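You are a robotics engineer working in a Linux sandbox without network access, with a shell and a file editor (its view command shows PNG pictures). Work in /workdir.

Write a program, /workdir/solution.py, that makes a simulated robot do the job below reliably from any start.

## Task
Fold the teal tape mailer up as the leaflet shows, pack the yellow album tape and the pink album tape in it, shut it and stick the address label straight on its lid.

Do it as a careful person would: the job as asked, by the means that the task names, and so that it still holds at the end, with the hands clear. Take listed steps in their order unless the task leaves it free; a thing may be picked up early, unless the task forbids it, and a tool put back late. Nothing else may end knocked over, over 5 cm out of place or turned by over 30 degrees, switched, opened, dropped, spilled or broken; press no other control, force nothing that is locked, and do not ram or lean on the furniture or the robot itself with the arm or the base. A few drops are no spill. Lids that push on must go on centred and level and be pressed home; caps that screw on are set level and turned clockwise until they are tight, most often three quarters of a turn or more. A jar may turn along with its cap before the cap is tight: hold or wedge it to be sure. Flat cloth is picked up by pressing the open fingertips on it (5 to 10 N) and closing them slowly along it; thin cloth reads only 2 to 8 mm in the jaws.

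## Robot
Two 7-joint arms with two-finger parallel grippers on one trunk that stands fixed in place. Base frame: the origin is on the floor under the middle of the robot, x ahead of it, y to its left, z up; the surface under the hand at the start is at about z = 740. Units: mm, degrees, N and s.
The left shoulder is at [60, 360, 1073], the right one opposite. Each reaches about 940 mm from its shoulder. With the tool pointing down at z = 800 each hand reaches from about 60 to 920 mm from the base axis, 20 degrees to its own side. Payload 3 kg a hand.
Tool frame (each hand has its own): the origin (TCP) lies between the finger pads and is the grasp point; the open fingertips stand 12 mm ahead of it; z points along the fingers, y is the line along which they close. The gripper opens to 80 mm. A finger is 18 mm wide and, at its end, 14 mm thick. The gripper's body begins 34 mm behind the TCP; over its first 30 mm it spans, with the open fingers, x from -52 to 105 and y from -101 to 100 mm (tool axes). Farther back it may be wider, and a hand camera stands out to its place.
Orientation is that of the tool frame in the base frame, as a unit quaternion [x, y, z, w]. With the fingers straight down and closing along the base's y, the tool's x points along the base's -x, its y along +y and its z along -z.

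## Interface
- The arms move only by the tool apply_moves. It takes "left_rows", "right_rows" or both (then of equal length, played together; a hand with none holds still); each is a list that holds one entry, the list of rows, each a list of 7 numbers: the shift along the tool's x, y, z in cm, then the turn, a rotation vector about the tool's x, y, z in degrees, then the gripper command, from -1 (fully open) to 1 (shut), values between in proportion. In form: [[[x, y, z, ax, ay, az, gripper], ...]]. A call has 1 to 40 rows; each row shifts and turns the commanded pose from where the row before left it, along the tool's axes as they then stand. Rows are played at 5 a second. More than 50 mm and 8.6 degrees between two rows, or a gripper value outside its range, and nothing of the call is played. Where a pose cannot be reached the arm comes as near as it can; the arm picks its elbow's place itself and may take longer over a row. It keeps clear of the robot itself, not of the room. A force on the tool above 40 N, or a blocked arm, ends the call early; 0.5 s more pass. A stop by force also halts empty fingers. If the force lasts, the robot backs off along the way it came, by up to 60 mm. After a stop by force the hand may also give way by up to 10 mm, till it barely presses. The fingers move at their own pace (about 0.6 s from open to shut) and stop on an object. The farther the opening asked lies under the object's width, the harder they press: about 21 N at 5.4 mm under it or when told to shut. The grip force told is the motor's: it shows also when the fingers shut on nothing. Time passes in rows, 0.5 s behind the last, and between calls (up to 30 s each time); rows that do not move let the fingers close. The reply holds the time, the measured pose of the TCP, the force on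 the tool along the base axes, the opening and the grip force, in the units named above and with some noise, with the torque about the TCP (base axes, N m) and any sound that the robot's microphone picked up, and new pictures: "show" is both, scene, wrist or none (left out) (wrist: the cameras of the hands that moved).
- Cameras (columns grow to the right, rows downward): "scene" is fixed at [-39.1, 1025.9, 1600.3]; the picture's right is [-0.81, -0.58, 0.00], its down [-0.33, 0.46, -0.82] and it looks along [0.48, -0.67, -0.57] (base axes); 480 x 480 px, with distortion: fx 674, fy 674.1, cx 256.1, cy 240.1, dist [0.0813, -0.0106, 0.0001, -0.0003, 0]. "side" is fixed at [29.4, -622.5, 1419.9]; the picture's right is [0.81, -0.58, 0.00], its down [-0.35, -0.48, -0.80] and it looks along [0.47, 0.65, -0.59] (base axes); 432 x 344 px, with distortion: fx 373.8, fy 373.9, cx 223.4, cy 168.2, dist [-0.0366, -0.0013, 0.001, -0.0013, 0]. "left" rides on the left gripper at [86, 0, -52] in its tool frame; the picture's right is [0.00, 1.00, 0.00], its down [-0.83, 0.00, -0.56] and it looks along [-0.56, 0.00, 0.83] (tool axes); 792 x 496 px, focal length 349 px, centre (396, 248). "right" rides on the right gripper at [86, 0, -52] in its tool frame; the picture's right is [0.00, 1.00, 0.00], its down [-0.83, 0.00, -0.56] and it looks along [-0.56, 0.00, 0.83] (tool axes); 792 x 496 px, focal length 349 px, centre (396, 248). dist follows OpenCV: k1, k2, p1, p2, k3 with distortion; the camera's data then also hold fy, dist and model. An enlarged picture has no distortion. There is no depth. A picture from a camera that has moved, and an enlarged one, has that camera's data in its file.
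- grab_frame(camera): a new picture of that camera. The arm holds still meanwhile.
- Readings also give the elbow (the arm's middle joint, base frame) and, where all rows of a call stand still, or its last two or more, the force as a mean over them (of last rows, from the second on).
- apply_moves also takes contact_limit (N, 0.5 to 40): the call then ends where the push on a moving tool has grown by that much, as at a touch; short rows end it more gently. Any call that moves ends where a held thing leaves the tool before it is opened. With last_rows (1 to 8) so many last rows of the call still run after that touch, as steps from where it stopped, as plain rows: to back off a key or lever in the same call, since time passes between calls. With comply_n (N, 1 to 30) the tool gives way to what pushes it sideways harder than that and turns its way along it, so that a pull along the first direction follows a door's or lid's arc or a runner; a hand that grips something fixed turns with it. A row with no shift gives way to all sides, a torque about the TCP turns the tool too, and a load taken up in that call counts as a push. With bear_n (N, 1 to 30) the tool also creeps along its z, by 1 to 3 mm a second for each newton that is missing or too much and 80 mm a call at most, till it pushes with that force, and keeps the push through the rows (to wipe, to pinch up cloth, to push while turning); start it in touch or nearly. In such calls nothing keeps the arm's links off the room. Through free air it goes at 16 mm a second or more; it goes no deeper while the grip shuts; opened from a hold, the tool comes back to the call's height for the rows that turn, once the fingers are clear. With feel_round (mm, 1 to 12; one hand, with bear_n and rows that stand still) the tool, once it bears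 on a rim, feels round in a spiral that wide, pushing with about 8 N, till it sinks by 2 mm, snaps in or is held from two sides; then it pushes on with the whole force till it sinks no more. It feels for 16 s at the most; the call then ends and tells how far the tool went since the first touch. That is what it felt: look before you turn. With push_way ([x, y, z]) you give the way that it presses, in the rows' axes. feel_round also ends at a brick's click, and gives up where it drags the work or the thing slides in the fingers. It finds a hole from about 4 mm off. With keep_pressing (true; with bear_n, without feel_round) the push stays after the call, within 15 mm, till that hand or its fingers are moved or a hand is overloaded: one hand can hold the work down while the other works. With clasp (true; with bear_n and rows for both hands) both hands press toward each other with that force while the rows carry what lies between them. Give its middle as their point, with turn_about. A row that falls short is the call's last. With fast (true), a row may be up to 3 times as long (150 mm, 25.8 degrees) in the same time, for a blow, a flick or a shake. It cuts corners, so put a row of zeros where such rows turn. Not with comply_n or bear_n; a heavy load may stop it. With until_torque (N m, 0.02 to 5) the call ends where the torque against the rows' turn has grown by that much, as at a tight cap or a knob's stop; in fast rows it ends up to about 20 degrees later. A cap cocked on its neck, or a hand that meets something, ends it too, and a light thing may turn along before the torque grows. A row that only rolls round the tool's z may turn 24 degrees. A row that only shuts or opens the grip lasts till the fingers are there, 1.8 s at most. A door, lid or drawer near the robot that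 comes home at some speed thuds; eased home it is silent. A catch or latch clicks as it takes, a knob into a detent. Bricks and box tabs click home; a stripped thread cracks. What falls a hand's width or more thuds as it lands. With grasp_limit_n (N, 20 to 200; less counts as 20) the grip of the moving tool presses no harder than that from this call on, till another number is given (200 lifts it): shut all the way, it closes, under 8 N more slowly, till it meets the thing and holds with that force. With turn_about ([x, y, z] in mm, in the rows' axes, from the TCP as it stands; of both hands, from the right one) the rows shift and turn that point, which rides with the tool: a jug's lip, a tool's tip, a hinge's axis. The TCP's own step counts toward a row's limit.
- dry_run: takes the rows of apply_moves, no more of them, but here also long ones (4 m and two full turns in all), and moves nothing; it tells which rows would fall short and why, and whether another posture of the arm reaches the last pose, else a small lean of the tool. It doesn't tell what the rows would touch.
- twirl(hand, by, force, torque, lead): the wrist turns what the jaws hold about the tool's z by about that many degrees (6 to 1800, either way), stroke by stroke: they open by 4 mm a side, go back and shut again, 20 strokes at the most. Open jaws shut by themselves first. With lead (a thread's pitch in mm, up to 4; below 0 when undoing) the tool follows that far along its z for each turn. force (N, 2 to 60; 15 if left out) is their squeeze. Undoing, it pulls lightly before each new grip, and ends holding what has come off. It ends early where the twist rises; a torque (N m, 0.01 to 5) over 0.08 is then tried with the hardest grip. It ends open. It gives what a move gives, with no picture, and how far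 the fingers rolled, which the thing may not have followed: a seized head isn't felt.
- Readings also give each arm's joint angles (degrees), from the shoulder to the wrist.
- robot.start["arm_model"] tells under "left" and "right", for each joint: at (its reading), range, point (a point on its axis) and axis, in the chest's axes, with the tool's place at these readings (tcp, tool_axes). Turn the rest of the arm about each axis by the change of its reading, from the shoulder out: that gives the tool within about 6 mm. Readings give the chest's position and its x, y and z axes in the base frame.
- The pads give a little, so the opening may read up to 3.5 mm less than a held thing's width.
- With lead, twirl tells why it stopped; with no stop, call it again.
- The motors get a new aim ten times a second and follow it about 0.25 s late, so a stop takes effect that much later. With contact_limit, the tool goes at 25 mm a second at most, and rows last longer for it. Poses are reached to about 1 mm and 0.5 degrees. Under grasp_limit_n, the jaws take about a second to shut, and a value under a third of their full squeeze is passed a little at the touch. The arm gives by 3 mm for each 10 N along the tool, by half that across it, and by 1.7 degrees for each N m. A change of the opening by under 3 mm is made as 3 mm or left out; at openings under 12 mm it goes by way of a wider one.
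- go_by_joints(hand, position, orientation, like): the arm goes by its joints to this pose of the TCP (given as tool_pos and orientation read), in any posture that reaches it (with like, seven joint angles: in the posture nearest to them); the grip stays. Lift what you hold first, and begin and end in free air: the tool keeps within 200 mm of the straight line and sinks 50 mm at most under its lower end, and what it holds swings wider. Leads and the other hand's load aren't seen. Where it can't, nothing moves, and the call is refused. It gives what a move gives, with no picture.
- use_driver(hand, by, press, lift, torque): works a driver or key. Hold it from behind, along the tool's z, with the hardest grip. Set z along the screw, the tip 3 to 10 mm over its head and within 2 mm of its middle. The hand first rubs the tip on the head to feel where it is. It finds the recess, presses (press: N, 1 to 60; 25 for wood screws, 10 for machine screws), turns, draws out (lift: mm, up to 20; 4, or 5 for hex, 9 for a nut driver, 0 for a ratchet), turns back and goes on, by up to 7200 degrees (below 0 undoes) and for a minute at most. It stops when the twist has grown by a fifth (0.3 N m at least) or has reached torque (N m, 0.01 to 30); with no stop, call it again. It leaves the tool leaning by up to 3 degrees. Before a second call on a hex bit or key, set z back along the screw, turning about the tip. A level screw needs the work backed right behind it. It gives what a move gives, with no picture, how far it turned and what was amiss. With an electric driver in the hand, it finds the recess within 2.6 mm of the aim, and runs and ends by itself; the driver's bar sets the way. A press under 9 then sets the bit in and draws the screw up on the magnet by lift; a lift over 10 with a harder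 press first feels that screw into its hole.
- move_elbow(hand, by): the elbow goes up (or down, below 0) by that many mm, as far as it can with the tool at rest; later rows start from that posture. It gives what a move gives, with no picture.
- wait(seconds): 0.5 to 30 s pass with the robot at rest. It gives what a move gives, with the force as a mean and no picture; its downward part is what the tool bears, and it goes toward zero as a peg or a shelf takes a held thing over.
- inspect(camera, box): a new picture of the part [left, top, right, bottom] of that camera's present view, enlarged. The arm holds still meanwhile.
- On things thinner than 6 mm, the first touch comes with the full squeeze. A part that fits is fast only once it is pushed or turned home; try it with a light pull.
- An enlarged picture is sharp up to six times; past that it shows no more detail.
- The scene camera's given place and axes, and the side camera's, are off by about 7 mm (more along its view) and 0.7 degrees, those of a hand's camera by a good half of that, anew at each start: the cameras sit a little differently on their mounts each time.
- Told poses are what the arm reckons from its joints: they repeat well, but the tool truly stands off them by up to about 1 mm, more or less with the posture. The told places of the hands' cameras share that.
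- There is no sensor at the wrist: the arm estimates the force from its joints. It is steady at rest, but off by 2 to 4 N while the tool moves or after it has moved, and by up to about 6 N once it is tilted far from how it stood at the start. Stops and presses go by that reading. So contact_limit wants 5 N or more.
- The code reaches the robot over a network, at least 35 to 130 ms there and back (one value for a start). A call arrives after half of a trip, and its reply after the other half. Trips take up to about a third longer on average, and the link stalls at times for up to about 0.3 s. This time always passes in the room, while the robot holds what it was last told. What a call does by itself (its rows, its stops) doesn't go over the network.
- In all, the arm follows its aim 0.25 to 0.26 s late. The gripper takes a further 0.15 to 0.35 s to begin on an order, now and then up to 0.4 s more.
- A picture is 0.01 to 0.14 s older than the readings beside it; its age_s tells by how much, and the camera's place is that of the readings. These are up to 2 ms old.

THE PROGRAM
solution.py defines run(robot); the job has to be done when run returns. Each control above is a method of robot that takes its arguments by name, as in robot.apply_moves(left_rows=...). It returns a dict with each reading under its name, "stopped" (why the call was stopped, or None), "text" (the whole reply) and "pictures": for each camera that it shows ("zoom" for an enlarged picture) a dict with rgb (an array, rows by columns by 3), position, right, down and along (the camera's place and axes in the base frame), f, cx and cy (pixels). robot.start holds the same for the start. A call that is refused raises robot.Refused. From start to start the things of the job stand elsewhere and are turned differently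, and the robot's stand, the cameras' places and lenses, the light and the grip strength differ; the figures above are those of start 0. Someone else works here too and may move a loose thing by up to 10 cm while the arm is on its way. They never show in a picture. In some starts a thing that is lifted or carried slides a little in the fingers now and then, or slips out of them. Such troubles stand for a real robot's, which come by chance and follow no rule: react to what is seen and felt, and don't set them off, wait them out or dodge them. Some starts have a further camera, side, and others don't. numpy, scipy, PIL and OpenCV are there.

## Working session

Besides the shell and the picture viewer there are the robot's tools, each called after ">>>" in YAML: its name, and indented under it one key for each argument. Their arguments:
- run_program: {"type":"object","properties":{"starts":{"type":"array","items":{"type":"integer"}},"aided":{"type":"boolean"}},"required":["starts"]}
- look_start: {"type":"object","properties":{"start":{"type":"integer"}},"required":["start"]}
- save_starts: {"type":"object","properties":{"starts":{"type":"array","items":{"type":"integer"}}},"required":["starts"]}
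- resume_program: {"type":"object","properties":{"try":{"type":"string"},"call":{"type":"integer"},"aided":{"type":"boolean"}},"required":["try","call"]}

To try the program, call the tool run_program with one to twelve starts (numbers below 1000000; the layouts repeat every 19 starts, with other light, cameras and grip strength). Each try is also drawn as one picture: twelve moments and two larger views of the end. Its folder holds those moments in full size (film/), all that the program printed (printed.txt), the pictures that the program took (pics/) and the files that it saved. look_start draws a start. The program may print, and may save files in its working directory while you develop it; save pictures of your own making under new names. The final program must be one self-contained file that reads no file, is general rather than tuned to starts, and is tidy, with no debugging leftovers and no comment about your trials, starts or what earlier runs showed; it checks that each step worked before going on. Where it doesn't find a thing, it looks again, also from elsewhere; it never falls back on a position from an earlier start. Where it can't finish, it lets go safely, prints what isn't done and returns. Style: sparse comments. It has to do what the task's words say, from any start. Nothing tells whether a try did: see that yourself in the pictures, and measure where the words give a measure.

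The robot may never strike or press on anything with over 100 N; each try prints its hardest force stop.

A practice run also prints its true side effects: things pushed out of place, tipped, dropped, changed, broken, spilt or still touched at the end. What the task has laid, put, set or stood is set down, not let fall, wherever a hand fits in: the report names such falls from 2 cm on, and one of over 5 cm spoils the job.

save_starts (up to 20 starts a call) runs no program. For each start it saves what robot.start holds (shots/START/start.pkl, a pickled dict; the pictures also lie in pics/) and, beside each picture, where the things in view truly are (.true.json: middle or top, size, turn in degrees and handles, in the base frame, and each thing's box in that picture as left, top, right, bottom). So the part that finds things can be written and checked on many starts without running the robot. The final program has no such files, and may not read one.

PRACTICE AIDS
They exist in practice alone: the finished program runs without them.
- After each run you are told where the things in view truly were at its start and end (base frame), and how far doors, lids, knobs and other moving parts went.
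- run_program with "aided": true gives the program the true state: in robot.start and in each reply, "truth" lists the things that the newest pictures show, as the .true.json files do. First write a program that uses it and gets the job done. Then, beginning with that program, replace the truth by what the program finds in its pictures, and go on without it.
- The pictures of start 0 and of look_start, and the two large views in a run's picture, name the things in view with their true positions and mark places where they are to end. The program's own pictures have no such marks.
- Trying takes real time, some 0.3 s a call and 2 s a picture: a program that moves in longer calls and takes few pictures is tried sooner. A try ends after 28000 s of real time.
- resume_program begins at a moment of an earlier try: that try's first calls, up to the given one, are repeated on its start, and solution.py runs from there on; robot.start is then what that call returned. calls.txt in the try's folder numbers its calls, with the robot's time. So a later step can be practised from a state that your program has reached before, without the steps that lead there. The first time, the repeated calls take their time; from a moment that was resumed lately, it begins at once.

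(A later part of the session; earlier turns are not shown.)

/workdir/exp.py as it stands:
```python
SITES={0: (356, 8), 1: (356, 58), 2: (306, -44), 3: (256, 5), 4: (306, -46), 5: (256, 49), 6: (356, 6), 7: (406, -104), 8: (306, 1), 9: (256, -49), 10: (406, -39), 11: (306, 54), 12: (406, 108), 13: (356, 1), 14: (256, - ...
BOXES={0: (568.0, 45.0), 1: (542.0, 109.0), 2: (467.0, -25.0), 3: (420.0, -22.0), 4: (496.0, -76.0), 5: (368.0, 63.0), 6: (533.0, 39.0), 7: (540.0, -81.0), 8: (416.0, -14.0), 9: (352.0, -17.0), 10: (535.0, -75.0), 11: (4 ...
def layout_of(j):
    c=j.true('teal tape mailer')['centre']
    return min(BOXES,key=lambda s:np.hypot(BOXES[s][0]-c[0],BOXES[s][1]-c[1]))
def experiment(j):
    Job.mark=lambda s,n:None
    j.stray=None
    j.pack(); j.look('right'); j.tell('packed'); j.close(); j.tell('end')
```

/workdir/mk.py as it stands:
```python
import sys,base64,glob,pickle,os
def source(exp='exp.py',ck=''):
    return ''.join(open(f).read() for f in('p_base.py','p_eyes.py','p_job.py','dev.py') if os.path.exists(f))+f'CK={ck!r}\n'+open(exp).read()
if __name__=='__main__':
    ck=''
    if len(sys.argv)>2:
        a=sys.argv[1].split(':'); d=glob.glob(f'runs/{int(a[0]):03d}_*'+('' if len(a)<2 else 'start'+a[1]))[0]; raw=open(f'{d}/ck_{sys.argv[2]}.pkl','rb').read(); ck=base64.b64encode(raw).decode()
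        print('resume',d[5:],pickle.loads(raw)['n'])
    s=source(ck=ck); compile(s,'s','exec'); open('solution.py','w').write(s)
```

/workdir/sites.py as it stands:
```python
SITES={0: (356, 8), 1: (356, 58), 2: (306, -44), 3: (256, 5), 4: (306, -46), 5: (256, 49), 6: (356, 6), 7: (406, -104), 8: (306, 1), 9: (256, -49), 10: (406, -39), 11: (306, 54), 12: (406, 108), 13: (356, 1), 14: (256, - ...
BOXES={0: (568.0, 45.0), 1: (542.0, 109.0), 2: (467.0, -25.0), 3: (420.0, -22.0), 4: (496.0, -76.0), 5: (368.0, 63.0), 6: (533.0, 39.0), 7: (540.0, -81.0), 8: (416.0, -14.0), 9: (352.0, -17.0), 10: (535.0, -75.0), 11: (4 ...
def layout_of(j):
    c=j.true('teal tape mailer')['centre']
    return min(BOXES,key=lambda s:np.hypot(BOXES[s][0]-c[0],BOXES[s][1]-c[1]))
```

View /workdir/v/a.png

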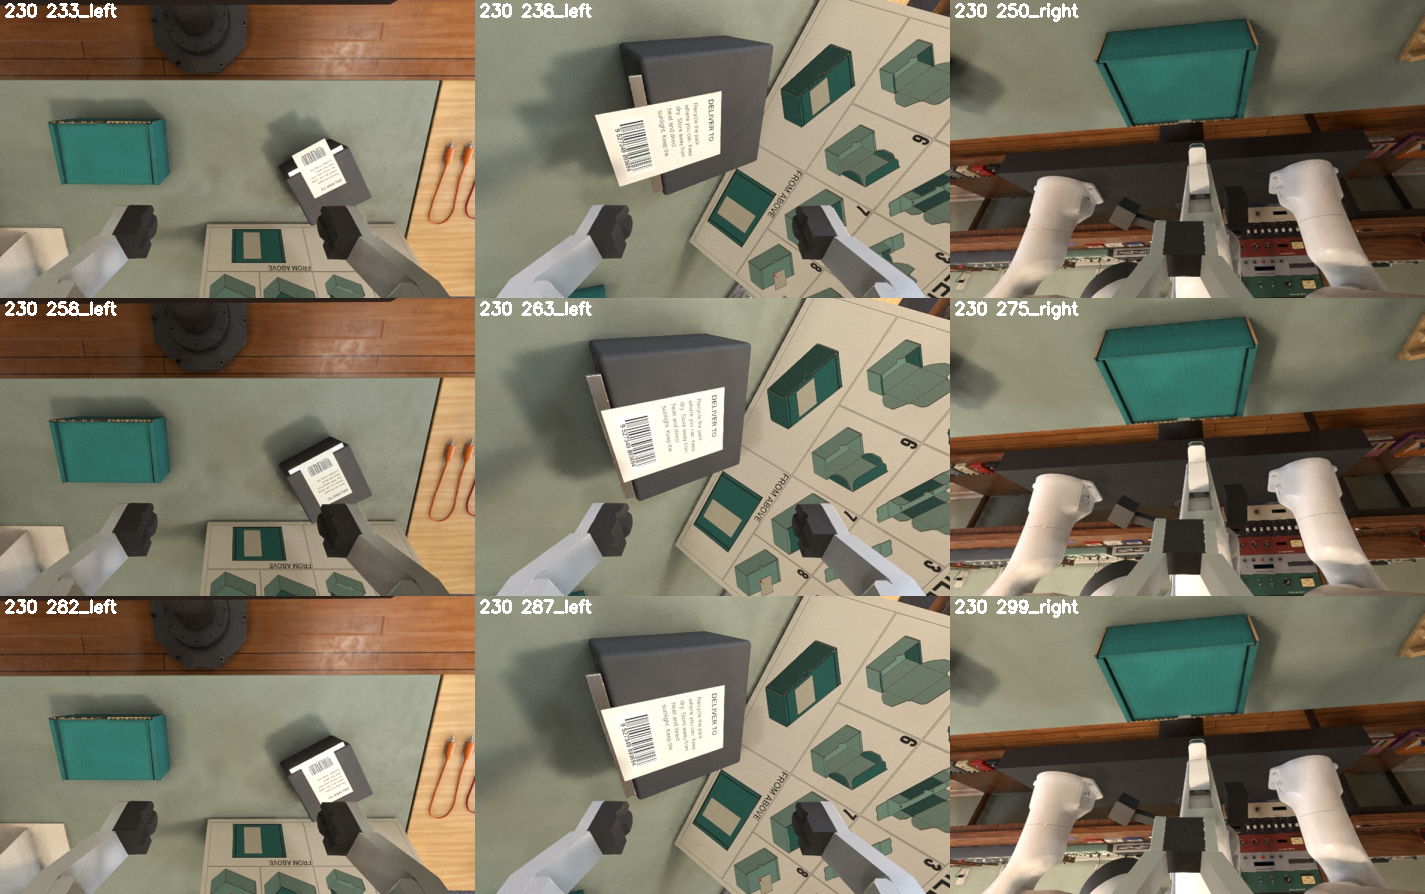

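View /workdir/v/b.png

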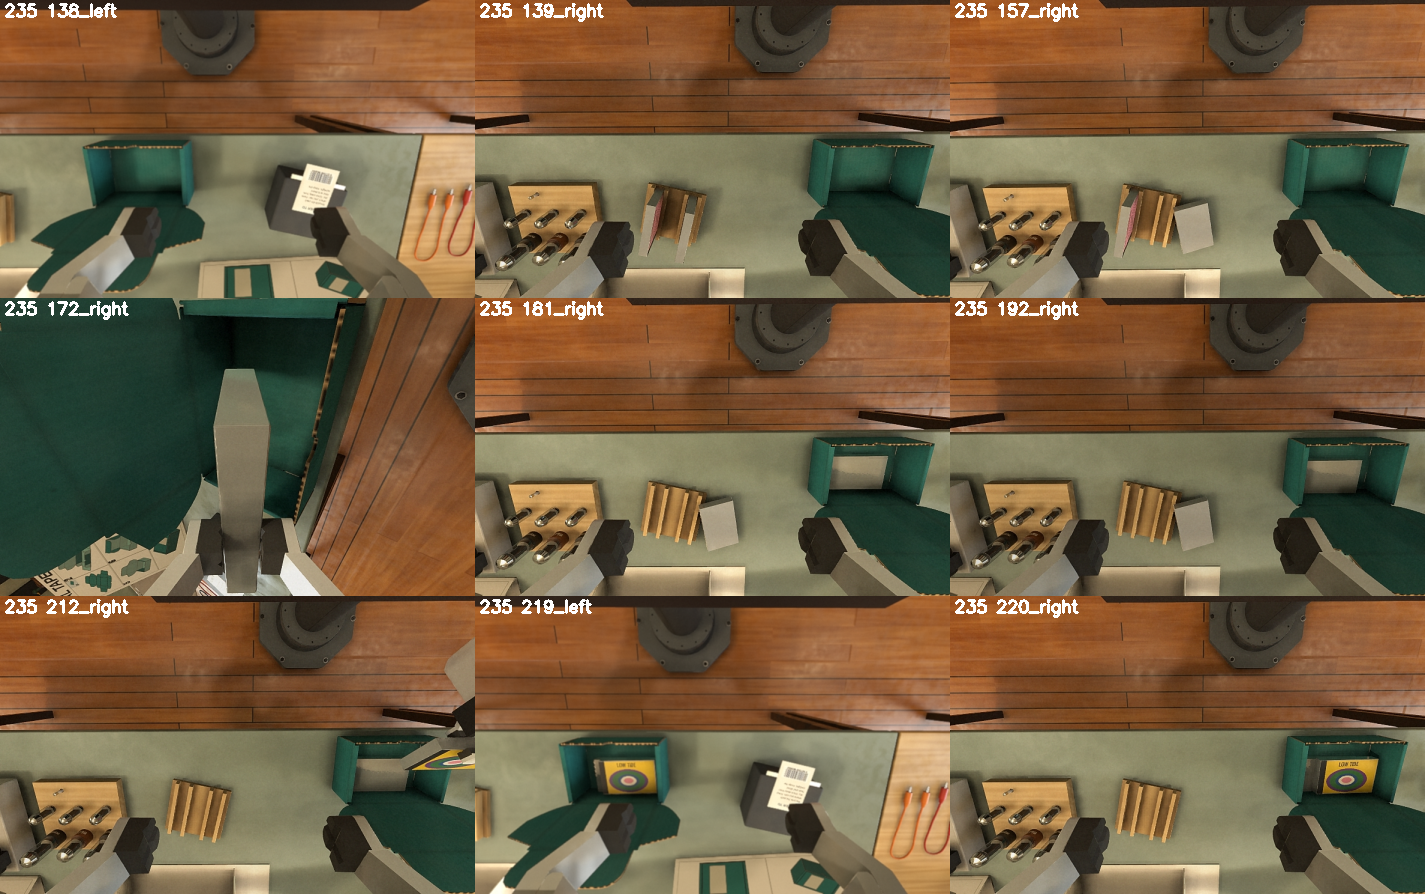

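```bash
cd /workdir; cat dev.py; cat e_lid.py; cat e_full.py; cat fin.py; sed -n 460,625p p_job.py | grep -v '#D'
```

```text
# ---- dev shim
import pickle, base64
LOG=[];SNAPS=[]
class Counted:
    def __init__(s, r, n=0):
        s.r=r; s.n=n; s.start=r.start; s.Refused=r.Refused; s.truth=r.start.get('truth',[]); s.known={t['name']:t for t in s.truth}
    def __getattr__(s, k):
        f=getattr(s.r,k)
        def g(**kw):
            o=f(**kw); s.n+=1
            if isinstance(o,dict) and 'left_joint angles' in o: LOG.append((k,kw,{q:v for q,v in o.items() if q not in('pictures','truth')}))
            if isinstance(o,dict) and o.get('truth'): s.truth=o['truth']; s.known.update({t['name']:t for t in s.truth})
            return o
        return g
ABBR={'front wall':'fw','back wall':'bw','lid':'lid','tuck flap':'tuck'}
def _tr(self):
    o=[]; head=[]
    for t in self.robot.truth:
        n=t['name'].replace('teal tape mailer','').strip()
        if 'now' in t:
            v=t['now']; k=ABBR.get(n) or ''.join(w[0] for w in n.split())
            if abs(v)>=1.5 and (abs(v-90)>=1.5 or k in('lid','tuck','llw','rlw') or k not in self.done90): o.append(f"{k}={v:.0f}")
            if k=='bw' and getattr(self,'fine',0): o.append(f'BW={v:.1f}')
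            if abs(v-90)<1.5: self.done90.add(k)
            else: self.done90.discard(k)
        elif n=='' and self.box is not None:
            c=self.box.local(t['centre']); head=[f"box({c[0]:.0f},{c[1]:.0f},{c[2]:.0f}) y{t['yaw']+90-self.box.yaw:.0f} t{t['tilt']}"]
        elif ('album' in n or n=='address label') and self.box is not None and 'centre' in t:
            c=self.box.local(t['centre'])
            if np.hypot(c[0],c[1])<150: o.append(f"~{n[0].upper()}({c[0]:.0f},{c[1]:.0f},{c[2]:.0f})y{t['yaw']-self.box.yaw:.0f}t{t['tilt']}")
    A={t['name'][17:]:t['now'] for t in self.robot.truth if 'now' in t}
    for h in SIDE:
        if all(h+k in A for k in(' outer wall',' wall top',' inner wall')):
            a=np.cumsum([A[h+k] for k in(' outer wall',' wall top',' inner wall')])
            if a[2]>240 and getattr(self,'locking',None)==h: head.append(f"tab({88+vec(61.5,6.5,62)@cos(a):.1f},{1.4+vec(61.5,6.5,62)@sin(a):.1f})o{a[0]:.1f}")
    return ' '.join(head+sorted(o))
def _tell(self,tag,*hands):
    if not hasattr(self,'done90'): self.done90=set()
    self.locking=hands[0] if hands and tag[:2] in('ho','sq','pr','lk') else None
    self.fine=tag[:2]=='zz' or tag in('u97','lean7','square','r90','hooked','sq0')
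    a=self.arms; r=a.last; f=self.box or Frame((0,0,740),0); o=[]
    for h in hands:
        p,M=a.pose(h); q=f.local(p+M@vec(0,0,12)); F=f.axes.T@a.force(h)
        o.append(f"{h[0].upper()}({q[0]:.0f},{q[1]:.0f},{q[2]:.1f}) F({F[0]:.0f},{F[1]:.0f},{F[2]:.0f}) w{a.width(h)}")
    snd=[l for l in r['text'].split('\n') if any(k in l for k in('sound','click','thud'))]
    with open('trace.txt','a') as fh: print(f"{tag} #{self.robot.n} t{r['clock']:.0f}",*o,_tr(self),*snd,file=fh)
    if tag in('fail','end'): print(tag,f"t{r['clock']:.0f}",*o,_tr(self))
def _true(self,name): return self.robot.known.get(name)
def _tframe(self,name,add=90):
    t=_true(self,name); return Frame((*t['centre'][:2],740),t['yaw']+add)
def _mark(self,name):
    import cloudless
def _enc(v):
    if type(v).__module__ in('builtins','numpy'):
        return {k:_enc(x) for k,x in v.items()} if type(v) is dict else [_enc(x) for x in v] if type(v) is list else v
    return {'__cls':type(v).__name__,'d':{k:_enc(x) for k,x in v.__dict__.items() if k not in('robot','arms')}}
def _dec(v,j):
    if type(v) is dict and '__cls' in v:
        o=object.__new__(globals()[v['__cls']]); o.__dict__.update({k:_dec(x,j) for k,x in v['d'].items()})
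        if v['__cls']=='Eyes': o.robot=j.robot
        return o
    return {k:_dec(x,j) for k,x in v.items()} if type(v) is dict else [_dec(x,j) for x in v] if type(v) is list else v
def _mark(self,name):
    st={k:_enc(v) for k,v in self.__dict__.items() if k not in('robot','arms','go','wait')}
    pickle.dump(dict(n=self.robot.n,aim=self.arms.aim,goal=self.arms.goal,st=st,known=self.robot.known),open(f'ck_{name}.pkl','wb'))
    with open('trace.txt','a') as fh: print(f'[ck {name} #{self.robot.n}]',file=fh)
_look0=Job.look
def _look(self,*cams):
    if 'MOCK' in globals(): return [None]*len(cams)
    out=[]
    for c in cams:
        out+=_look0(self,c)
        SNAPS.append(dict(n=self.robot.n,cam=c,known=dict(self.robot.known),truth=self.robot.truth,box=self.box and (self.box.origin,self.box.yaw),pose=self.arms.pose(c),w=self.arms.width(c),mount=self.mounts[c].copy(),skew=self.skew,line=__import__('sys')._getframe(1).f_code.co_name))
    return out
def _seen(self,what,f,share):
    o=f'  > {what} {share:.2f}'
    if f is not None:
        o+=f' ({f.origin[0]:.0f},{f.origin[1]:.0f},{f.yaw:.0f})'; K=self.robot.known; T=None
        if K and 'mailer' in what: T=self.tframe('teal tape mailer')
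        if K and 'label' in what and 'address label' in K: T=self.tframe('address label')
        if K and 'tapes' in what and len(self.slots)==2 and 'pink album tape' in K and 'yellow album tape' in K:
            y,p=(self.tframe(c+' album tape',0) for c in('yellow','pink')); T=Frame((y.origin+p.origin)/2,y.yaw)
        if T: d=T.local(f.origin); o+=f' err({d[0]:.1f},{d[1]:.1f},{(f.yaw-T.yaw+90)%180-90:.1f})'
    if 'MOCK' not in globals():
        with open('trace.txt','a') as fh: print(o,file=fh)
Job.look=_look; Job.seen=_seen; Job.snap=_look
def _note(self,lines,stop):
    o=[re.sub(r'out of reach, approached as far as the arm can: ','short ',t)[:170] for t in lines if 'out of reach' in t]+([stop[:90]] if stop else [])
    if o and 'MOCK' not in globals():
        with open('trace.txt','a') as fh: print('  !',self.robot.n,*o,file=fh)
Arms.note=_note
Arms.force=lambda self,hand: np.array(self.last.get(hand + '_mean force', self.last[hand + '_force']), float)
Job.tell=_tell; Job.true=_true; Job.tframe=_tframe; Job.mark=_mark
def begin(robot):
    ck=pickle.loads(base64.b64decode(CK)) if CK else None
    robot.start.setdefault('pictures',{})
    j=Job(Counted(robot,ck['n'] if ck else 0))
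    if ck:
        j.arms.aim={h:(*a,ck['gap'][h]) for h,a in ck['aim'].items()} if 'gap' in ck else ck['aim']
        j.arms.goal=dict(j.arms.aim)
        j.robot.known={**ck['known'],**j.robot.known}
        for k,v in ck['st'].items(): setattr(j,k,_dec(v,j))
    return j
def run(robot):
    j=begin(robot)
    try: experiment(j)
    except Failed as e:
        print('FAILED',e); j.tell('fail','left','right')
        with suppress(Failed): j.let_go()
    if 'MOCK' not in globals(): pickle.dump(LOG,open('log.pkl','wb')); pickle.dump(SNAPS,open('snaps.pkl','wb'))
def mock_lid(j):
    f=j.box
    MOCK.extra['lid']=np.array([f.at(u,v,z) for u in(55,58) for v,z in((-77,62),(77,62),(-129,105),(129,105),(-129,148),(129,148),(-73,228),(73,228))])
def mock_took(j):
    del MOCK.O['yellow a' if 'yellow a' in MOCK.O else 'pink alb']
def mock_eyes(j):
    G=globals(); MOCK.free=True
    def rack():
        y,p=(j.tframe(c+' album tape',0) for c in('yellow','pink')); return Frame((y.origin+p.origin)/2,y.yaw)
    def find(self,what,search,least):
        if os.environ.get('AGAIN'):
            for place in ((445, 185, 325, 25, 20), (415, 285, 325, -20, 20)): self.look_from(*place)
            self.tell('again')
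        if what=='the mat': e,l=SITES[MOCK.layout]; return Frame((e+4,l+617,740),0)
        if what=='the flat mailer': self.look_from(470,140,290,110,0); self.tell('P2'); return j.tframe('teal tape mailer')
        if what=='the mailer': return self.box
        if what=='the label': return j.tframe('address label')
        return rack() if 'tapes' in what else self.label_place()
    class V:
        def mean(s,f,fr,us,vs,zs): return vs[0]/100 if f is rosy else f is wood
    Job.has_filled=lambda s,b:True; Job.next_slot=lambda s,v:s.slots[0]
    Job.find=find; Job.spot_tapes=lambda s,*a:(rack(),1); Job.spot_mat=lambda s,v:(None,0); Job.look=lambda s,*h:[V() for _ in h]; Job.calibrate=lambda s,v,f:(f,1)
    G['settle']=G['locate']=lambda v,s,f,*a,**k:(f,1); G['fit']=lambda *a,**k:(np.zeros(6),1)
import os
def experiment(j):
    j.shut_lid('left')
def experiment(j):
    if 'MOCK' in globals(): mock_eyes(j)
    j.erect(); j.pack(); j.close(); j.label(); j.tell('end')
import re,ast
src=''
for f in ('p_base.py','p_eyes.py','p_job.py'):
    t=''.join(l for l in open(f) if not l.rstrip().endswith('#D'))
    src=(src.rstrip('\n')+'\n\n\n' if src else '')+t.strip('\n')+'\n'
assert not re.search(r'MOCK|\.tell\(|\.seen\(|\.mark\(|\.note\(|#D|truth|open\(',src)
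compile(src,'s','exec'); open('solution.py','w').write(src); open('final_latest.py','w').write(src)
tree=ast.parse(src)
names=[n.id for n in ast.walk(tree) if isinstance(n,ast.Name) and isinstance(n.ctx,ast.Load)]+[n.attr for n in ast.walk(tree) if isinstance(n,ast.Attribute) and isinstance(n.ctx,ast.Load)]
for n in ast.walk(tree):
    if isinstance(n,(ast.FunctionDef,ast.ClassDef)):
        if n.name not in names and n.name not in('run','__init__'): print('unused def',n.name)
    if isinstance(n,ast.FunctionDef):
        loads={m.id for m in ast.walk(n) if isinstance(m,ast.Name) and isinstance(m.ctx,ast.Load)}
        stores={m.id for m in ast.walk(n) if isinstance(m,ast.Name) and isinstance(m.ctx,ast.Store)}|{a.arg for a in n.args.args}
        u=stores-loads-{'_','self'}
        if u: print('unused in',n.name,u)
for n in tree.body:
    if isinstance(n,ast.Assign):
        for m in ast.walk(n.targets[0]):
            if isinstance(m,ast.Name) and m.id not in names: print('unused global',m.id)
print(len(src.split('\n')),'lines; longest',max(map(len,src.split('\n'))))
        return settle([view], tops, max(fits, key=lambda found: found[1])[0])

    def spot_rack(self, views):
        if self.rack is None:
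            near, reach, turns = Frame((self.edge + 170, self.lane - 380, TABLE), 0), (150, 220), (0, 90)
        else:
            near, reach, turns = self.rack, 112, (0,)
            seen, share = settle(views[-1:], HOLDER, near)
            if share > 0.55 and seen.apart(near) < 7:
                return near, 1
        holder, _ = scan(views[-1:], HOLDER, near, reach, 8, range(-42, 43, 6))
        return self.spot_tapes(views[-1], [Frame(holder.origin, holder.yaw + turn) for turn in turns], 14, 9)

    def gate(self, u=15):
        """The waypoint beside the box by which the right hand goes to and from the holder."""
        b = self.box.of('right')
        return b.tip(min(u, self.edge + 190 - b.origin[0]), 170, 170, b.tool(80), speed=150)

    def next_slot(self, view):
        """The yellow tape's slot while it is there, told by the colour of the inner face that is best in view."""
        v, along = max(self.slots, key=lambda v: abs(v - self.rack.local(view.eye())[1])), range(-40, 41, 8)
        pink = view.mean(rosy, self.rack, along, [v - 8.5 * np.sign(v)], range(35, 71, 7)) - view.mean(rosy, self.rack, along, [v], [78])
        return -v if pink > 0.1 and -v in self.slots else v

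    def take_tape(self):
        """Lifts a standing tape out of the holder by its faces."""
        hand = 'right'
        self.rack = self.find('the holder with the tapes', self.spot_rack, 0.7)
        M = BASE.of(hand).tool((self.rack.yaw + 200) % 180 - 20)

        def above(v):
            p = self.rack.at(0, v, 150)
            return tip(p - X * np.clip(p[0] - self.edge - 170, 0, 35), M, speed=150)

        self.go({hand: self.arms.travel(hand, jaws(45), self.gate(), above(np.mean(self.slots)))})
        view, = self.look(hand)
        seen, share = self.spot_tapes(view, [self.rack], (4, 6), 1.5)
        floor = min(view.mean(wood, self.rack, [u], np.arange(-8, 9, 4) - np.mean(self.slots) / 3, [8]) for u in (-48, 48))
        if share < 0.55 or floor < 0.5 and not self.stray:
            raise Failed('the tapes have been moved')
        self.rack = seen = Frame(seen.at(seen.local(self.rack.origin)[0], 0, 0), seen.yaw)
        v = self.next_slot(view)
        self.go({hand: [above(v), seen.tip(0, v, 97, M, 21 if self.stray else 45, speed=100, rest=1), seen.tip(0, v, 88, M, speed=60)]})
        self.go({hand: [seen.tip(0, v, 64, M, speed=25)]}, contact_limit=15)
        self.go({hand: [jaws(0, rest=4)]})
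        self.expect_grip(hand, 13, 19, 'the tape')
        self.slots, self.carrying = [other for other in self.slots if other != v], hand
        self.go({hand: [seen.tip(0, v, 95, M, speed=60), above(v)]})
        self.expect_grip(hand, 13, 19, 'the tape')

    def spot_change(self, before):
        """Where a tape has turned up since the earlier view; None if there is no such place."""
        view, = self.look('right')
        view.before = before
        between = Frame((self.rack.origin + self.box.origin) / 2, 0)
        place, score = max((scan([view], Shape(colour, shape.parts[0]), between, (150, 300), 6, range(0, 180, 6))
                            for shape in (STANDING, LYING)), key=lambda found: found[1])
        return place if score > 0.3 else None

    def on_holder(self, place):
        return max(abs(self.rack.local(place.origin)[:2])) < 110

    def sight_tape(self, near):
        """The shape, origin and axes of the tape that stands or lies near this place."""
        views = self.look('right')
        x, y, _ = np.minimum(near.origin, self.gate()[0] + (10, 20, 0))
        for camera in (80, 30):
            self.go({'right': self.arms.travel('right', BASE.tip(x, y, 200, BASE.of('right').tool(camera), 80))})
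            views += self.look('right')
            found = []
            for shape, z in [(STANDING, 0), (LYING, 0)] + ([(STANDING, 8), (STANDING, 22), (LYING, 22)] if self.on_holder(near) else []):
                frame, _ = scan(views, shape, Frame(self.rack.at(0, 0, z) if z else near.origin, 0), 56, 4, range(0, 180, 5))
                for reaches, give in (((5, 3), (30, 30, 0.5, 0.3, 0.3, 10)), ((12, 8, 5, 3), (30, 30, 8, 12, 12, 10))):
                    shift, share = fit(views, shape, frame.origin, frame.axes, reaches, give)
                    found.append((share - 0.01 * give[2] - (shift[2] < -8), shape, frame.at(*shift[:3]), frame.axes @ rot(shift[3:], 1)))
            share, *tape = max(found, key=lambda tape: tape[0])
            if share > 0.68:
                return tape
        raise Failed('the fallen tape is not to be seen')

    def room_for(self, waypoint):
        """How far the right hand keeps from the mailer, its lid, the holder and the other tape at this waypoint."""
        p, M = waypoint[:2]
        hand = p + np.r_[block((-22, 22), range(-100, 101, 20), (-35, -90)), block((-52, 70, 105), (-20, 20), [-36]),
                         block((-9, 9), (-54, -40, 40, 54), [12])] @ M.T
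        things = [(self.box, (0, 0, 0), (58, 90, 63)), (self.box, (66, 0, 0), (10, 129, 228)), (self.rack, (0, 0, 0), (60, 63, 22))]
        things += [(self.rack, (0, v, 0), (55, 9, 78)) for v in self.slots]
        return min((abs(frame.local(hand) - middle) - size).max(1).min() for frame, middle, size in things)

    def retrieve(self, near):
        """Picks a fallen tape up again: by its faces if it stands, else by its edges."""
        hand = 'right'
        shape, origin, axes = self.sight_tape(near)
        grips = [tip(origin + axes @ place, axes @ rot(Z, turn) @ DOWN, 80 if shape is LYING else 45) for turn in (0, 180)
                 for place in ([(-38, 0, 4), (38, 0, 4)] if shape is LYING else [(0, 0, 56)])]
        for p, M, w, *_ in sorted(grips, key=lambda grip: -min(self.room_for(grip), 25) + 5 * grip[1][1, 0]):
            over = p - 35 * M[:, 2]
            way = [to(raised(over, z), M, w, 150, rest=1) for z in (180, 105)] + [to(over, M), to(p, M)]
            if not self.arms.shortfall(hand, way):
                break
        else:
            raise Failed('the tape is out of reach')
        self.go({hand: way[:2]})
        self.go({hand: way[2:]}, contact_limit=12)
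        self.go({hand: [jaws(0, rest=4)]})
        self.expect_grip(hand, *((66, 74) if shape is LYING else (13, 19)), 'the tape')
        self.carrying = hand
        self.go({hand: [to(over, speed=60), to(way[0][0], speed=100)]})
        if shape is LYING:
            self.pass_tape(np.sign((p - origin) @ M[:, 0]))

    def pass_tape(self, end):
        """The right hand has the tape by its edges near one end; the left hand takes it from there by its faces."""
        f, g = self.box.of('right'), self.box.of('left')
        M, N = f.tool(0, 0, 45), g.tool(0, 0, 45)
        mine = self.box.at(-20 - 27 * end, 0, 230)
        yours = mine - 54 * end * M[:, 0] - 4.5 * M[:, 2] - 21 * N[:, 2]
        self.go({'right': self.arms.travel('right', self.gate(-40), f.tip(-40, 100, 230, f.tool(40, 0, 20), speed=150), tip(mine, M, speed=150)),
                 'left': self.arms.travel('left', tip(yours - 70 * N[:, 2], N, 76))})
        self.expect_grip('right', 66, 74, 'the tape')
        self.go({'left': [tip(yours, N, speed=60, rest=1), jaws(0, rest=5)]})
        self.expect_grip('left', 13, 35, 'the tape')
        self.carrying = 'left'
        self.park(right=[jaws(80, rest=4), tip(mine - 70 * M[:, 2], M, speed=80)])

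    def lay_tape(self, floor, lean):
        """Lowers the tape into the box foot first and lets it lie back."""
        hand = self.carrying
        b = self.box.of(hand)
        near = b.tip(-20, 70, 170, b.tool(90, -28), speed=150)

        def over(d, low=0, **how):
            return self.box.tip(36 + (8.5 + low) * cos(lean) - (56 + d) * sin(lean), 0,
                                floor + (8.5 + low) * sin(lean) + (56 + d) * cos(lean), self.box.of(hand).tool(90, -lean), **how)

        self.go({hand: self.arms.travel(hand, *[self.gate()] * (hand == 'right'), near, over(110, speed=150))})
        self.follow_box(self.look(*SIDE))
        self.expect_grip(hand, 13, 19, 'the tape')
        self.go({hand: [over(110, speed=100), over(18, speed=120, rest=1)]})
        self.go({hand: [over(1, speed=25, rest=1)]}, contact_limit=10)
        self.expect_grip(hand, 13, 19, 'the tape')
        self.carrying = None
        self.park(**{hand: [jaws(26), over(1, 3, speed=20, rest=3), over(25, 3, speed=25), over(110), near]})

    def has_filled(self, before):
        """True if a good part of the box's inside looks different than in the earlier view."""
        points = self.box.origin + block(range(-50, 51, 4), range(-76, 77, 4), [37])[None] @ self.box.axes.T
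        now, then = (view.sample(colour, points, 1.5) for view in (*self.look('right'), before))
        return np.mean(np.linalg.norm(now - then, axis=2) > 1.5) > 0.09

    def pack_tape(self, floor, lean):
        def bring():
            nonlocal slots, before
            self.find_box(0.4)
            taken = self.slots != slots or not slots
            if taken and self.has_filled(before):
                return
```

```bash
cd /workdir; awk '{printf "%s:%.1f%s ", $1, $2-p, ($4=="apply_moves"?"":substr($4,1,2)); p=$2}' runs/129_start235/calls.txt; echo; python3 - <<'E'
import cv2,numpy as np
def z(f,c,r=90,o=350):
    im=cv2.imread(f); x,y=c; t=cv2.resize(cv2.copyMakeBorder(im,200,200,200,200,0)[y+200-r:y+200+r,x+200-r:x+200+r],(o,o),interpolation=cv2.INTER_CUBIC)
    t=cv2.convertScaleAbs(t,alpha=1.7)
    cv2.putText(t,f[-22:],(4,16),0,0.5,(255,255,255),1); return t
d='runs/129_start235/pics/'
a=[z(d+'139_right.png',(700,280)),z(d+'220_right.png',(700,280)),z(d+'138_left.png',(260,280)),z(d+'219_left.png',(260,280))]
cv2.imwrite('v/a.png',np.hstack(a))
E
```

```text
1:1.4 2:1.6 3:4.4go 4:4.4go 5:0.2gr 6:0.2gr 7:2.0 8:1.6go 9:1.6go 10:0.2gr 11:0.1gr 12:3.5 13:0.2gr 14:0.1gr 15:3.6 16:0.9go 17:1.2go 18:2.0gr 19:0.2gr 20:3.2 21:0.1gr 22:0.1gr 23:3.0 24:3.3 25:3.3 26:2.6wa 27:2.3 28:3.4 29:2.7 30:1.9 31:2.7 32:2.8 33:1.9 34:3.5 35:3.9 36:4.1 37:2.6 38:5.6wa 39:4.5 40:0.1gr 41:3.9 42:1.9 43:4.6 44:3.7wa 45:1.6 46:5.8 47:4.8 48:3.5 49:2.3 50:4.4 51:3.7wa 52:1.6 53:3.6 54:3.6wa 55:2.0 56:2.3 57:4.5 58:2.6wa 59:2.0 60:2.5 61:4.7 62:3.1 63:6.8 64:3.7 65:5.6 66:3.3 67:1.6 68:1.7 69:3.8 70:2.5 71:1.6 72:1.7 73:2.2 74:3.3 75:1.5 76:1.6 77:2.9 78:2.4 79:2.5 80:5.6 81:4.7 82:3.6 83:3.6wa 84:1.5 85:2.2 86:4.2 87:2.7wa 88:1.9 89:2.3 90:0.9 91:3.6 92:5.7 93:3.2 94:1.5 95:1.6 96:2.9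 97:2.5 98:2.4 99:1.3 100:1.6 101:1.3go 102:1.8 103:4.3 104:1.6 105:1.4go 106:0.2gr 107:0.1gr 108:0.2gr 109:0.3gr 110:0.2gr 111:6.1 112:0.1gr 113:2.2 114:1.7 115:2.0 116:1.8 117:3.9 118:3.0 119:0.9 120:1.8 121:0.9go 122:0.9go 123:0.1gr 124:0.1gr 125:0.4gr 126:0.1gr 127:2.6gr 128:0.2gr 129:0.1gr 130:5.8 131:0.2gr 132:1.9 133:1.7 134:2.0 135:1.7 136:4.4 137:0.2gr 138:0.1gr 139:1.9 140:1.7 141:3.8 142:3.1 143:0.9go 144:0.2gr 145:0.1gr 146:0.2gr 147:2.6 148:4.3 149:2.2 150:2.3 151:4.2 152:1.5 153:1.3go 154:0.2gr 155:0.1gr 156:0.2gr 157:0.4gr 158:0.1gr 159:2.4gr 160:2.6 161:0.2gr 162:3.8dr 163:3.5 164:3.7 165:2.0 166:2.4 167:4.9 168:4.3 169:3.0 170:1.8 171:1.0go 172:4.3 173:0.2gr 174:0.1gr 175:2.1 176:1.6 177:4.1 178:3.1 179:1.1go 180:0.1gr 181:0.2gr 182:0.1gr 183:2.7 184:4.2 185:2.3 186:2.2 187:6.1 188:4.9 189:5.3 190:2.5 191:2.7 192:3.7wa 193:3.8 194:1.3 195:3.4 196:3.4 197:0.9 198:4.6 199:4.9 200:5.4 201:2.5 202:3.0 203:3.7wa 204:4.3 205:0.9 206:4.4 207:6.8 208:3.7 209:2.6wa 210:1.7 211:0.8 212:5.1 213:2.6 214:2.0 215:2.0 216:2.7 217:2.6 218:1.6 219:3.3 220:1.8go 221:1.9go 
```

View /workdir/v/a.png

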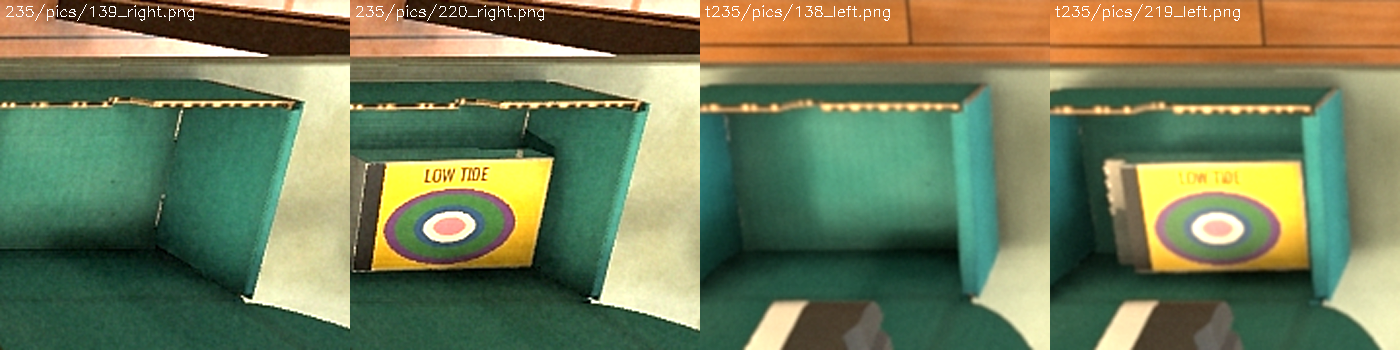

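```bash
cd /workdir; cat sites.py e_full.py > exp.py; python3 mk.py; cat tr.sh; grep -n "tell(\|mark(" p_job.py | sed -n '1,200p' | grep -i -E "tape|tray|pack|pass|retr|over|laid|in" | head -30
```

```text
#!/bin/bash
sed 's/ #[0-9]* t[0-9]*//; s/heard: //' runs/$1_*$2/trace.txt | cut -c1-${3:-170}
55:                self.tell(f'again: {trouble}', *SIDE)  #D
177:        self.tell('pinch', A, B)  #D
451:        self.tell('tray')  #D
452:        self.mark('tray')  #D
506:        self.tell('tape', hand)  #D
586:        self.tell('passed', 'left', 'right')  #D
606:        self.tell('in', hand)  #D
660:        self.mark('packed')  #D
686:        self.tell('wpinch', hand)  #D
694:        self.tell('wing', hand)  #D
836:        self.tell('labpinch', hand)  #D
874:            self.tell('hanging', hand, other)  #D
882:        self.tell('laid', hand)  #D
883:        self.mark('laid')  #D
```

>>> run_program:
  starts: [230,235]
  aided: true

```text
start 230: the program ran to its end; ended at 517 s after 223 calls; force stops 0; side effects: none; picture: runs/130_start230/film.png
truly, at the start (base frame, mm): teal tape mailer middle [467.0, -25.0, 741.0], turned -100.0 degrees; yellow album tape middle [525.0, -407.0, 783.0], turned 100.0 degrees; teal tape mailer inside top [471.0, -25.0, 743.0], turned -100.0 degrees; pink album tape middle [456.0, -419.0, 783.0], turned 100.0 degrees; address label middle [462.0, 330.0, 815.0], turned -60.0 degrees; teal tape mailer left front ear middle [401.0, 98.0, 741.0], turned to -0.0 degrees (shut 90.0, open 0.0); teal tape mailer front wall middle [381.0, -10.0, 741.0], turned to 0.0 degrees (shut 90.0, open 0.0); teal tape mailer left outer wall middle [487.0, 93.0, 741.0], turned to -0.0 degrees (shut 90.0, open 0.0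); teal tape mailer left wall top middle [493.0, 126.0, 741.0], turned to 0.0 degrees (shut 90.0, open 0.0); teal tape mailer right inner wall middle [435.0, -208.0, 741.0], turned to 0.0 degrees (shut 90.0, open 0.0); tape holder middle [490.0, -413.0, 751.0], turned 100.0 degrees; teal tape mailer left inner wall middle [498.0, 159.0, 741.0], turned to 0.0 degrees (shut 90.0, open 0.0); teal tape mailer right wall top middle [441.0, -175.0, 741.0], turned to 0.0 degrees (shut 90.0, open 0.0); teal tape mailer right back ear middle [532.0, -148.0, 741.0], turned to 0.0 degrees (shut 90.0, open 0.0); teal tape mailer left back ear middle [570.0, 69.0, 741.0], turned to 0.0 degrees (shut 90.0, open 0.0); teal tape mailer right outer wall middle [446.0, -142.0, 741.0], turned to -0.0 degrees (shut 90.0, open 0.0)
truly, at the end (base frame, mm): teal tape mailer middle [438.0, -45.0, 741.0], turned -90.0 degrees; yellow album tape middle [458.0, -44.0, 751.0], turned 90.0 degrees; teal tape mailer inside top [442.0, -45.0, 743.0], turned -90.0 degrees; pink album tape middle [457.0, -43.0, 768.0], turned 90.0 degrees; address label middle [438.0, -63.0, 802.0], turned -90.0 degrees; teal tape mailer right wall top middle [438.0, -130.0, 803.0], turned to 82.6 degrees (shut 90.0, open 0.0); teal tape mailer left wall top middle [438.0, 40.0, 803.0], turned to 84.6 degrees (shut 90.0, open 0.0); teal tape mailer right outer wall middle [438.0, -133.0, 772.0], turned to 89.6 degrees (shut 90.0, open 0.0); teal tape mailer left outer wall middle [438.0, 44.0, 772.0], turned to 89.6 degrees (shut 90.0, open 0.0); teal tape mailer right front ear middle [406.0, -130.0, 771.0], turned to 89.5 degrees (shut 90.0, open 0.0); teal tape mailer left front ear middle [407.0, 40.0, 771.0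], turned to 89.5 degrees (shut 90.0, open 0.0); teal tape mailer left lid wing middle [439.0, 30.0, 778.0], turned to 95.6 degrees (shut 90.0, open 0.0); teal tape mailer right lid wing middle [439.0, -119.0, 778.0], turned to 98.3 degrees (shut 90.0, open 0.0); teal tape mailer right inner wall middle [438.0, -126.0, 773.0], turned to 96.6 degrees (shut 90.0, open 0.0); teal tape mailer left inner wall middle [438.0, 37.0, 773.0], turned to 94.7 degrees (shut 90.0, open 0.0); teal tape mailer right back ear middle [469.0, -130.0, 770.0], turned to 89.5 degrees (shut 90.0, open 0.0)
truly, parts that move: teal tape mailer left front ear turns from 90 (shut) to 0 (open) degrees: -0 at the start, -0.6 to 150 on the way, 89.5 at the end; teal tape mailer front wall turns from 90 (shut) to 0 (open) degrees: 0 at the start, -31.6 to 92.5 on the way, 89.3 at the end; teal tape mailer left outer wall turns from 90 (shut) to 0 (open) degrees: -0 at the start, -0 to 90.4 on the way, 89.6 at the end; teal tape mailer left wall top turns from 90 (shut) to 0 (open) degrees: 0 at the start, 0 to 98.9 on the way, 84.6 at the end; teal tape mailer right inner wall turns from 90 (shut) to 0 (open) degrees: 0 at the start, 0 to 120.6 on the way, 96.6 at the end; teal tape mailer left inner wall turns from 90 (shut) to 0 (open) degrees: 0 at the start, 0 to 117.8 on the way, 94.7 at the end; teal tape mailer right wall top turns from 90 (shut) to 0 (open) degrees: 0 at the start, 0 to 82.9 on the way, 82.6 at the end; teal tape mailer right back ear turns from 90 (shut) to 0 (open) degrees: 0 at the start, -0.1 to 132.8 on the way, 89.5 at the end
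end t516 box(0,-2,1) y0 t0 liw=95 llw=96 lwt=85 riw=97 rlw=98 rwt=83 ~A(1,-20,62)y-90t2 ~P(19,0,28)y90t0 ~Y(20,-1,11)y90t0

start 235: the program ran to its end; ended at 531 s after 223 calls; force stops 0; side effects: none; picture: runs/130_start235/film.png
truly, at the start (base frame, mm): teal tape mailer middle [540.0, -81.0, 741.0], turned -89.0 degrees; yellow album tape middle [592.0, -388.0, 783.0], turned 167.0 degrees; teal tape mailer inside top [544.0, -81.0, 743.0], turned -89.0 degrees; pink album tape middle [576.0, -456.0, 783.0], turned 167.0 degrees; address label middle [498.0, 280.0, 815.0], turned -104.0 degrees; tape holder middle [584.0, -422.0, 751.0], turned 167.0 degrees; teal tape mailer right inner wall middle [544.0, -267.0, 741.0], turned to 0.0 degrees (shut 90.0, open 0.0); teal tape mailer right wall top middle [543.0, -234.0, 741.0], turned to 0.0 degrees (shut 90.0, open 0.0); teal tape mailer right outer wall middle [543.0, -200.0, 741.0], turned to -0.0 degrees (shut 90.0, open 0.0); teal tape mailer right back ear middle [628.0, -189.0, 741.0], turned to 0.0 degrees (shut 90.0, open 0.0); label feeder middle [535.0, 271.0, 777.0], turned -104.0 degrees; teal tape mailer right front ear middle [457.0, -193.0, 741.0], turned to -0.0 degrees (shut 90.0, open 0.0); teal tape mailer left inner wall middle [536.0, 105.0, 741.0], turned to 0.0 degrees (shut 90.0, open 0.0); teal tape mailer left wall top middle [537.0, 72.0, 741.0], turned to 0.0 degrees (shut 90.0, open 0.0); teal tape mailer left outer wall middle [537.0, 38.0, 741.0], turned to -0.0 degrees (shut 90.0, open 0.0); teal tape mailer left front ear middle [452.0, 27.0, 741.0], turned to -0.0 degrees (shut 90.0, open 0.0)
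truly, at the end (base frame, mm): teal tape mailer middle [474.0, -44.0, 741.0], turned -90.0 degrees; yellow album tape middle [493.0, -45.0, 751.0], turned -90.0 degrees; teal tape mailer inside top [478.0, -44.0, 743.0], turned -90.0 degrees; pink album tape middle [493.0, -46.0, 768.0], turned -90.0 degrees; address label middle [476.0, -62.0, 803.0], turned -89.0 degrees; teal tape mailer left wall top middle [474.0, 41.0, 803.0], turned to 80.0 degrees (shut 90.0, open 0.0); teal tape mailer left front ear middle [442.0, 41.0, 771.0], turned to 89.5 degrees (shut 90.0, open 0.0); teal tape mailer left lid wing middle [475.0, 29.0, 778.0], turned to 98.8 degrees (shut 90.0, open 0.0); teal tape mailer left outer wall middle [474.0, 44.0, 772.0], turned to 89.6 degrees (shut 90.0, open 0.0); teal tape mailer left inner wall middle [474.0, 37.0, 774.0], turned to 99.2 degrees (shut 90.0, open 0.0); teal tape mailer left back ear middle [505.0, 41.0, 770.0], turned to 89.5 degrees (shut 90.0, open 0.0); teal tape mailer lid middle [474.0, -44.0, 800.0], turned to 91.5 degrees (shut 90.0, open 0.0); teal tape mailer right wall top middle [474.0, -130.0, 803.0], turned to 83.8 degrees (shut 90.0, open 0.0); teal tape mailer front wall middle [417.0, -44.0, 772.0], turned to 89.4 degrees (shut 90.0, open 0.0); label feeder middle [535.0, 271.0, 777.0], turned -104.0 degrees; teal tape mailer tuck flap middle [420.0, -44.0, 771.0], turned to 88.1 degrees (shut 90.0, open 0.0)
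truly, parts that move: teal tape mailer right inner wall turns from 90 (shut) to 0 (open) degrees: 0 at the start, 0 to 118.1 on the way, 95.5 at the end; teal tape mailer right wall top turns from 90 (shut) to 0 (open) degrees: 0 at the start, 0 to 99.2 on the way, 83.8 at the end; teal tape mailer right outer wall turns from 90 (shut) to 0 (open) degrees: -0 at the start, -0.1 to 90.4 on the way, 89.6 at the end; teal tape mailer right back ear turns from 90 (shut) to 0 (open) degrees: 0 at the start, 0 to 131.5 on the way, 89.5 at the end; teal tape mailer right front ear turns from 90 (shut) to 0 (open) degrees: -0 at the start, -2.4 to 151 on the way, 89.5 at the end; teal tape mailer left inner wall turns from 90 (shut) to 0 (open) degrees: 0 at the start, 0 to 120.1 on the way, 99.2 at the end; teal tape mailer left wall top turns from 90 (shut) to 0 (open) degrees: 0 at the start, 0 to 80.2 on the way, 80 at the end; teal tape mailer left outer wall turns from 90 (shut) to 0 (open) degrees: -0 at the start, -0.7 to 100.1 on the way, 89.6 at the end
end t530 box(-1,-0,1) y-0 t0 lid=92 liw=99 llw=99 lwt=80 rwt=84 tuck=88 ~A(1,-18,63)y-89t2 ~P(18,-2,28)y-90t180 ~Y(18,-1,11)y-90t180
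```

```bash
cd /workdir; cat > probe.py <<'E'
def run(robot):
    s = robot.start
    print({k: s[k] for k in s if k.endswith(('_tool_pos', '_width', '_force')) }, s.get('stopped'))
    seen = {}
    for c in ('scene', 'left', 'right'):
        r = robot.grab_frame(camera=c)
        for t in r.get('truth', []):
            seen[t['name']] = t
    for n, t in seen.items():
        if any(k in n for k in ('label', 'album', 'left inner', 'left wall top', 'wing', 'mailer lid', 'tuck')) or n == 'teal tape mailer':
            print(n.replace('teal tape mailer', 'box'), t.get('centre'), t.get('yaw'), t.get('tilt'), t.get('now', ''))
E
cp probe.py solution.py; ./tr.sh 130 230 200 | tail -22
```

```text
  > the mailer 0.86 (439,-43,-0) err(-0.6,1.5,-0.2)
  > ajar -0.01
[ck closed #191]
  > the label 0.97 (463,331,30) err(1.4,0.9,0.3)
skewl0 L(13,370,155.0) F(-0,-0,-1) w79.8 box(1,-2,1) y0 t0 liw=95 llw=96 lwt=85 rwt=83 ~P(21,-0,28)y90t0 ~Y(21,-1,11)y90t0
  > close label 0.90 (463,330,30) err(0.8,-0.2,-0.1)
lab L(21,375,71.3) F(-1,-1,-1) w79.8 box(1,-2,1) y0 t0 liw=95 llw=96 lwt=85 rwt=83 ~P(21,-0,28)y90t0 ~Y(21,-1,11)y90t0
labup L(7,366,89.2) F(2,-0,-0) w12.4 box(1,-2,1) y0 t0 liw=95 llw=96 lwt=85 rwt=83 ~P(21,-0,28)y90t0 ~Y(21,-1,11)y90t0
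labpinch L(3,364,86.7) F(1,-2,-1) w0.3 box(1,-2,1) y0 t0 liw=95 llw=96 lwt=85 rwt=83 ~P(21,-0,28)y90t0 ~Y(21,-1,11)y90t0
peeled L(29,379,214.4) F(-0,-1,-2) w0.3 box(1,-2,1) y0 t0 lwt=85 riw=97 rlw=98 rwt=83 ~P(21,-0,28)y90t0 ~Y(21,-1,11)y90t0
[ck label #202]
hanging L(-6,-19,141.7) F(1,-1,-1) w0.3 R(84,-12,251.1) F(0,-0,1) w0.0 box(1,-2,1) y0 t0 lid=92 lwt=85 riw=97 rlw=98 rwt=83 tuck=88 ~A(12,-20,120)y-91t51 ~P(21,-0,28)y90t0 ~Y(21,-1,11)y90t0
  > follow mailer 0.57 (439,-44,-0) err(-0.8,1.3,-0.2)
  > hanging [-1.8 -0.2  2.2 -0.1  1.5 -0.3] 1.00
laid L(-26,-18,72.5) F(1,0,1) w0.3 box(-1,-1,1) y0 t0 lid=92 llw=96 riw=97 rlw=98 rwt=83 tuck=88 ~A(3,-19,73)y-90t3 ~P(19,1,28)y90t0 ~Y(19,-0,11)y90t0
[ck laid #209]
labhold R(29,-18,69.0) F(-1,-1,16) w0.0 box(-1,-1,1) y0 t0 lid=91 llw=96 riw=97 rlw=98 rwt=83 tuck=88 ~A(3,-19,73)y-90t1 ~P(18,1,28)y90t0 ~Y(18,-0,11)y90t0
away L(-58,-18,88.7) F(3,-2,-1) w20.4 box(-1,-1,1) y0 t0 lid=92 llw=96 riw=97 rlw=98 rwt=83 tuck=88 ~A(-1,-20,62)y-90t2 ~P(18,1,28)y90t0 ~Y(18,-0,11)y90t0
stuck L(-32,-19,74.1) F(-0,-1,-2) w0.0 box(-1,-2,1) y0 t0 lid=92 llw=96 riw=97 rlw=98 rwt=83 tuck=88 ~A(-1,-20,62)y-90t2 ~P(18,1,28)y90t0 ~Y(19,-0,11)y90t0
  > the mailer 0.88 (438,-43,-0) err(-0.4,2.0,-0.4)
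  > the label on the lid 1.00 (439,-62,0) err(0.6,1.3,0.1)
end box(0,-2,1) y0 t0 liw=95 llw=96 lwt=85 riw=97 rlw=98 rwt=83 ~A(1,-20,62)y-90t2 ~P(19,0,28)y90t0 ~Y(20,-1,11)y90t0
```

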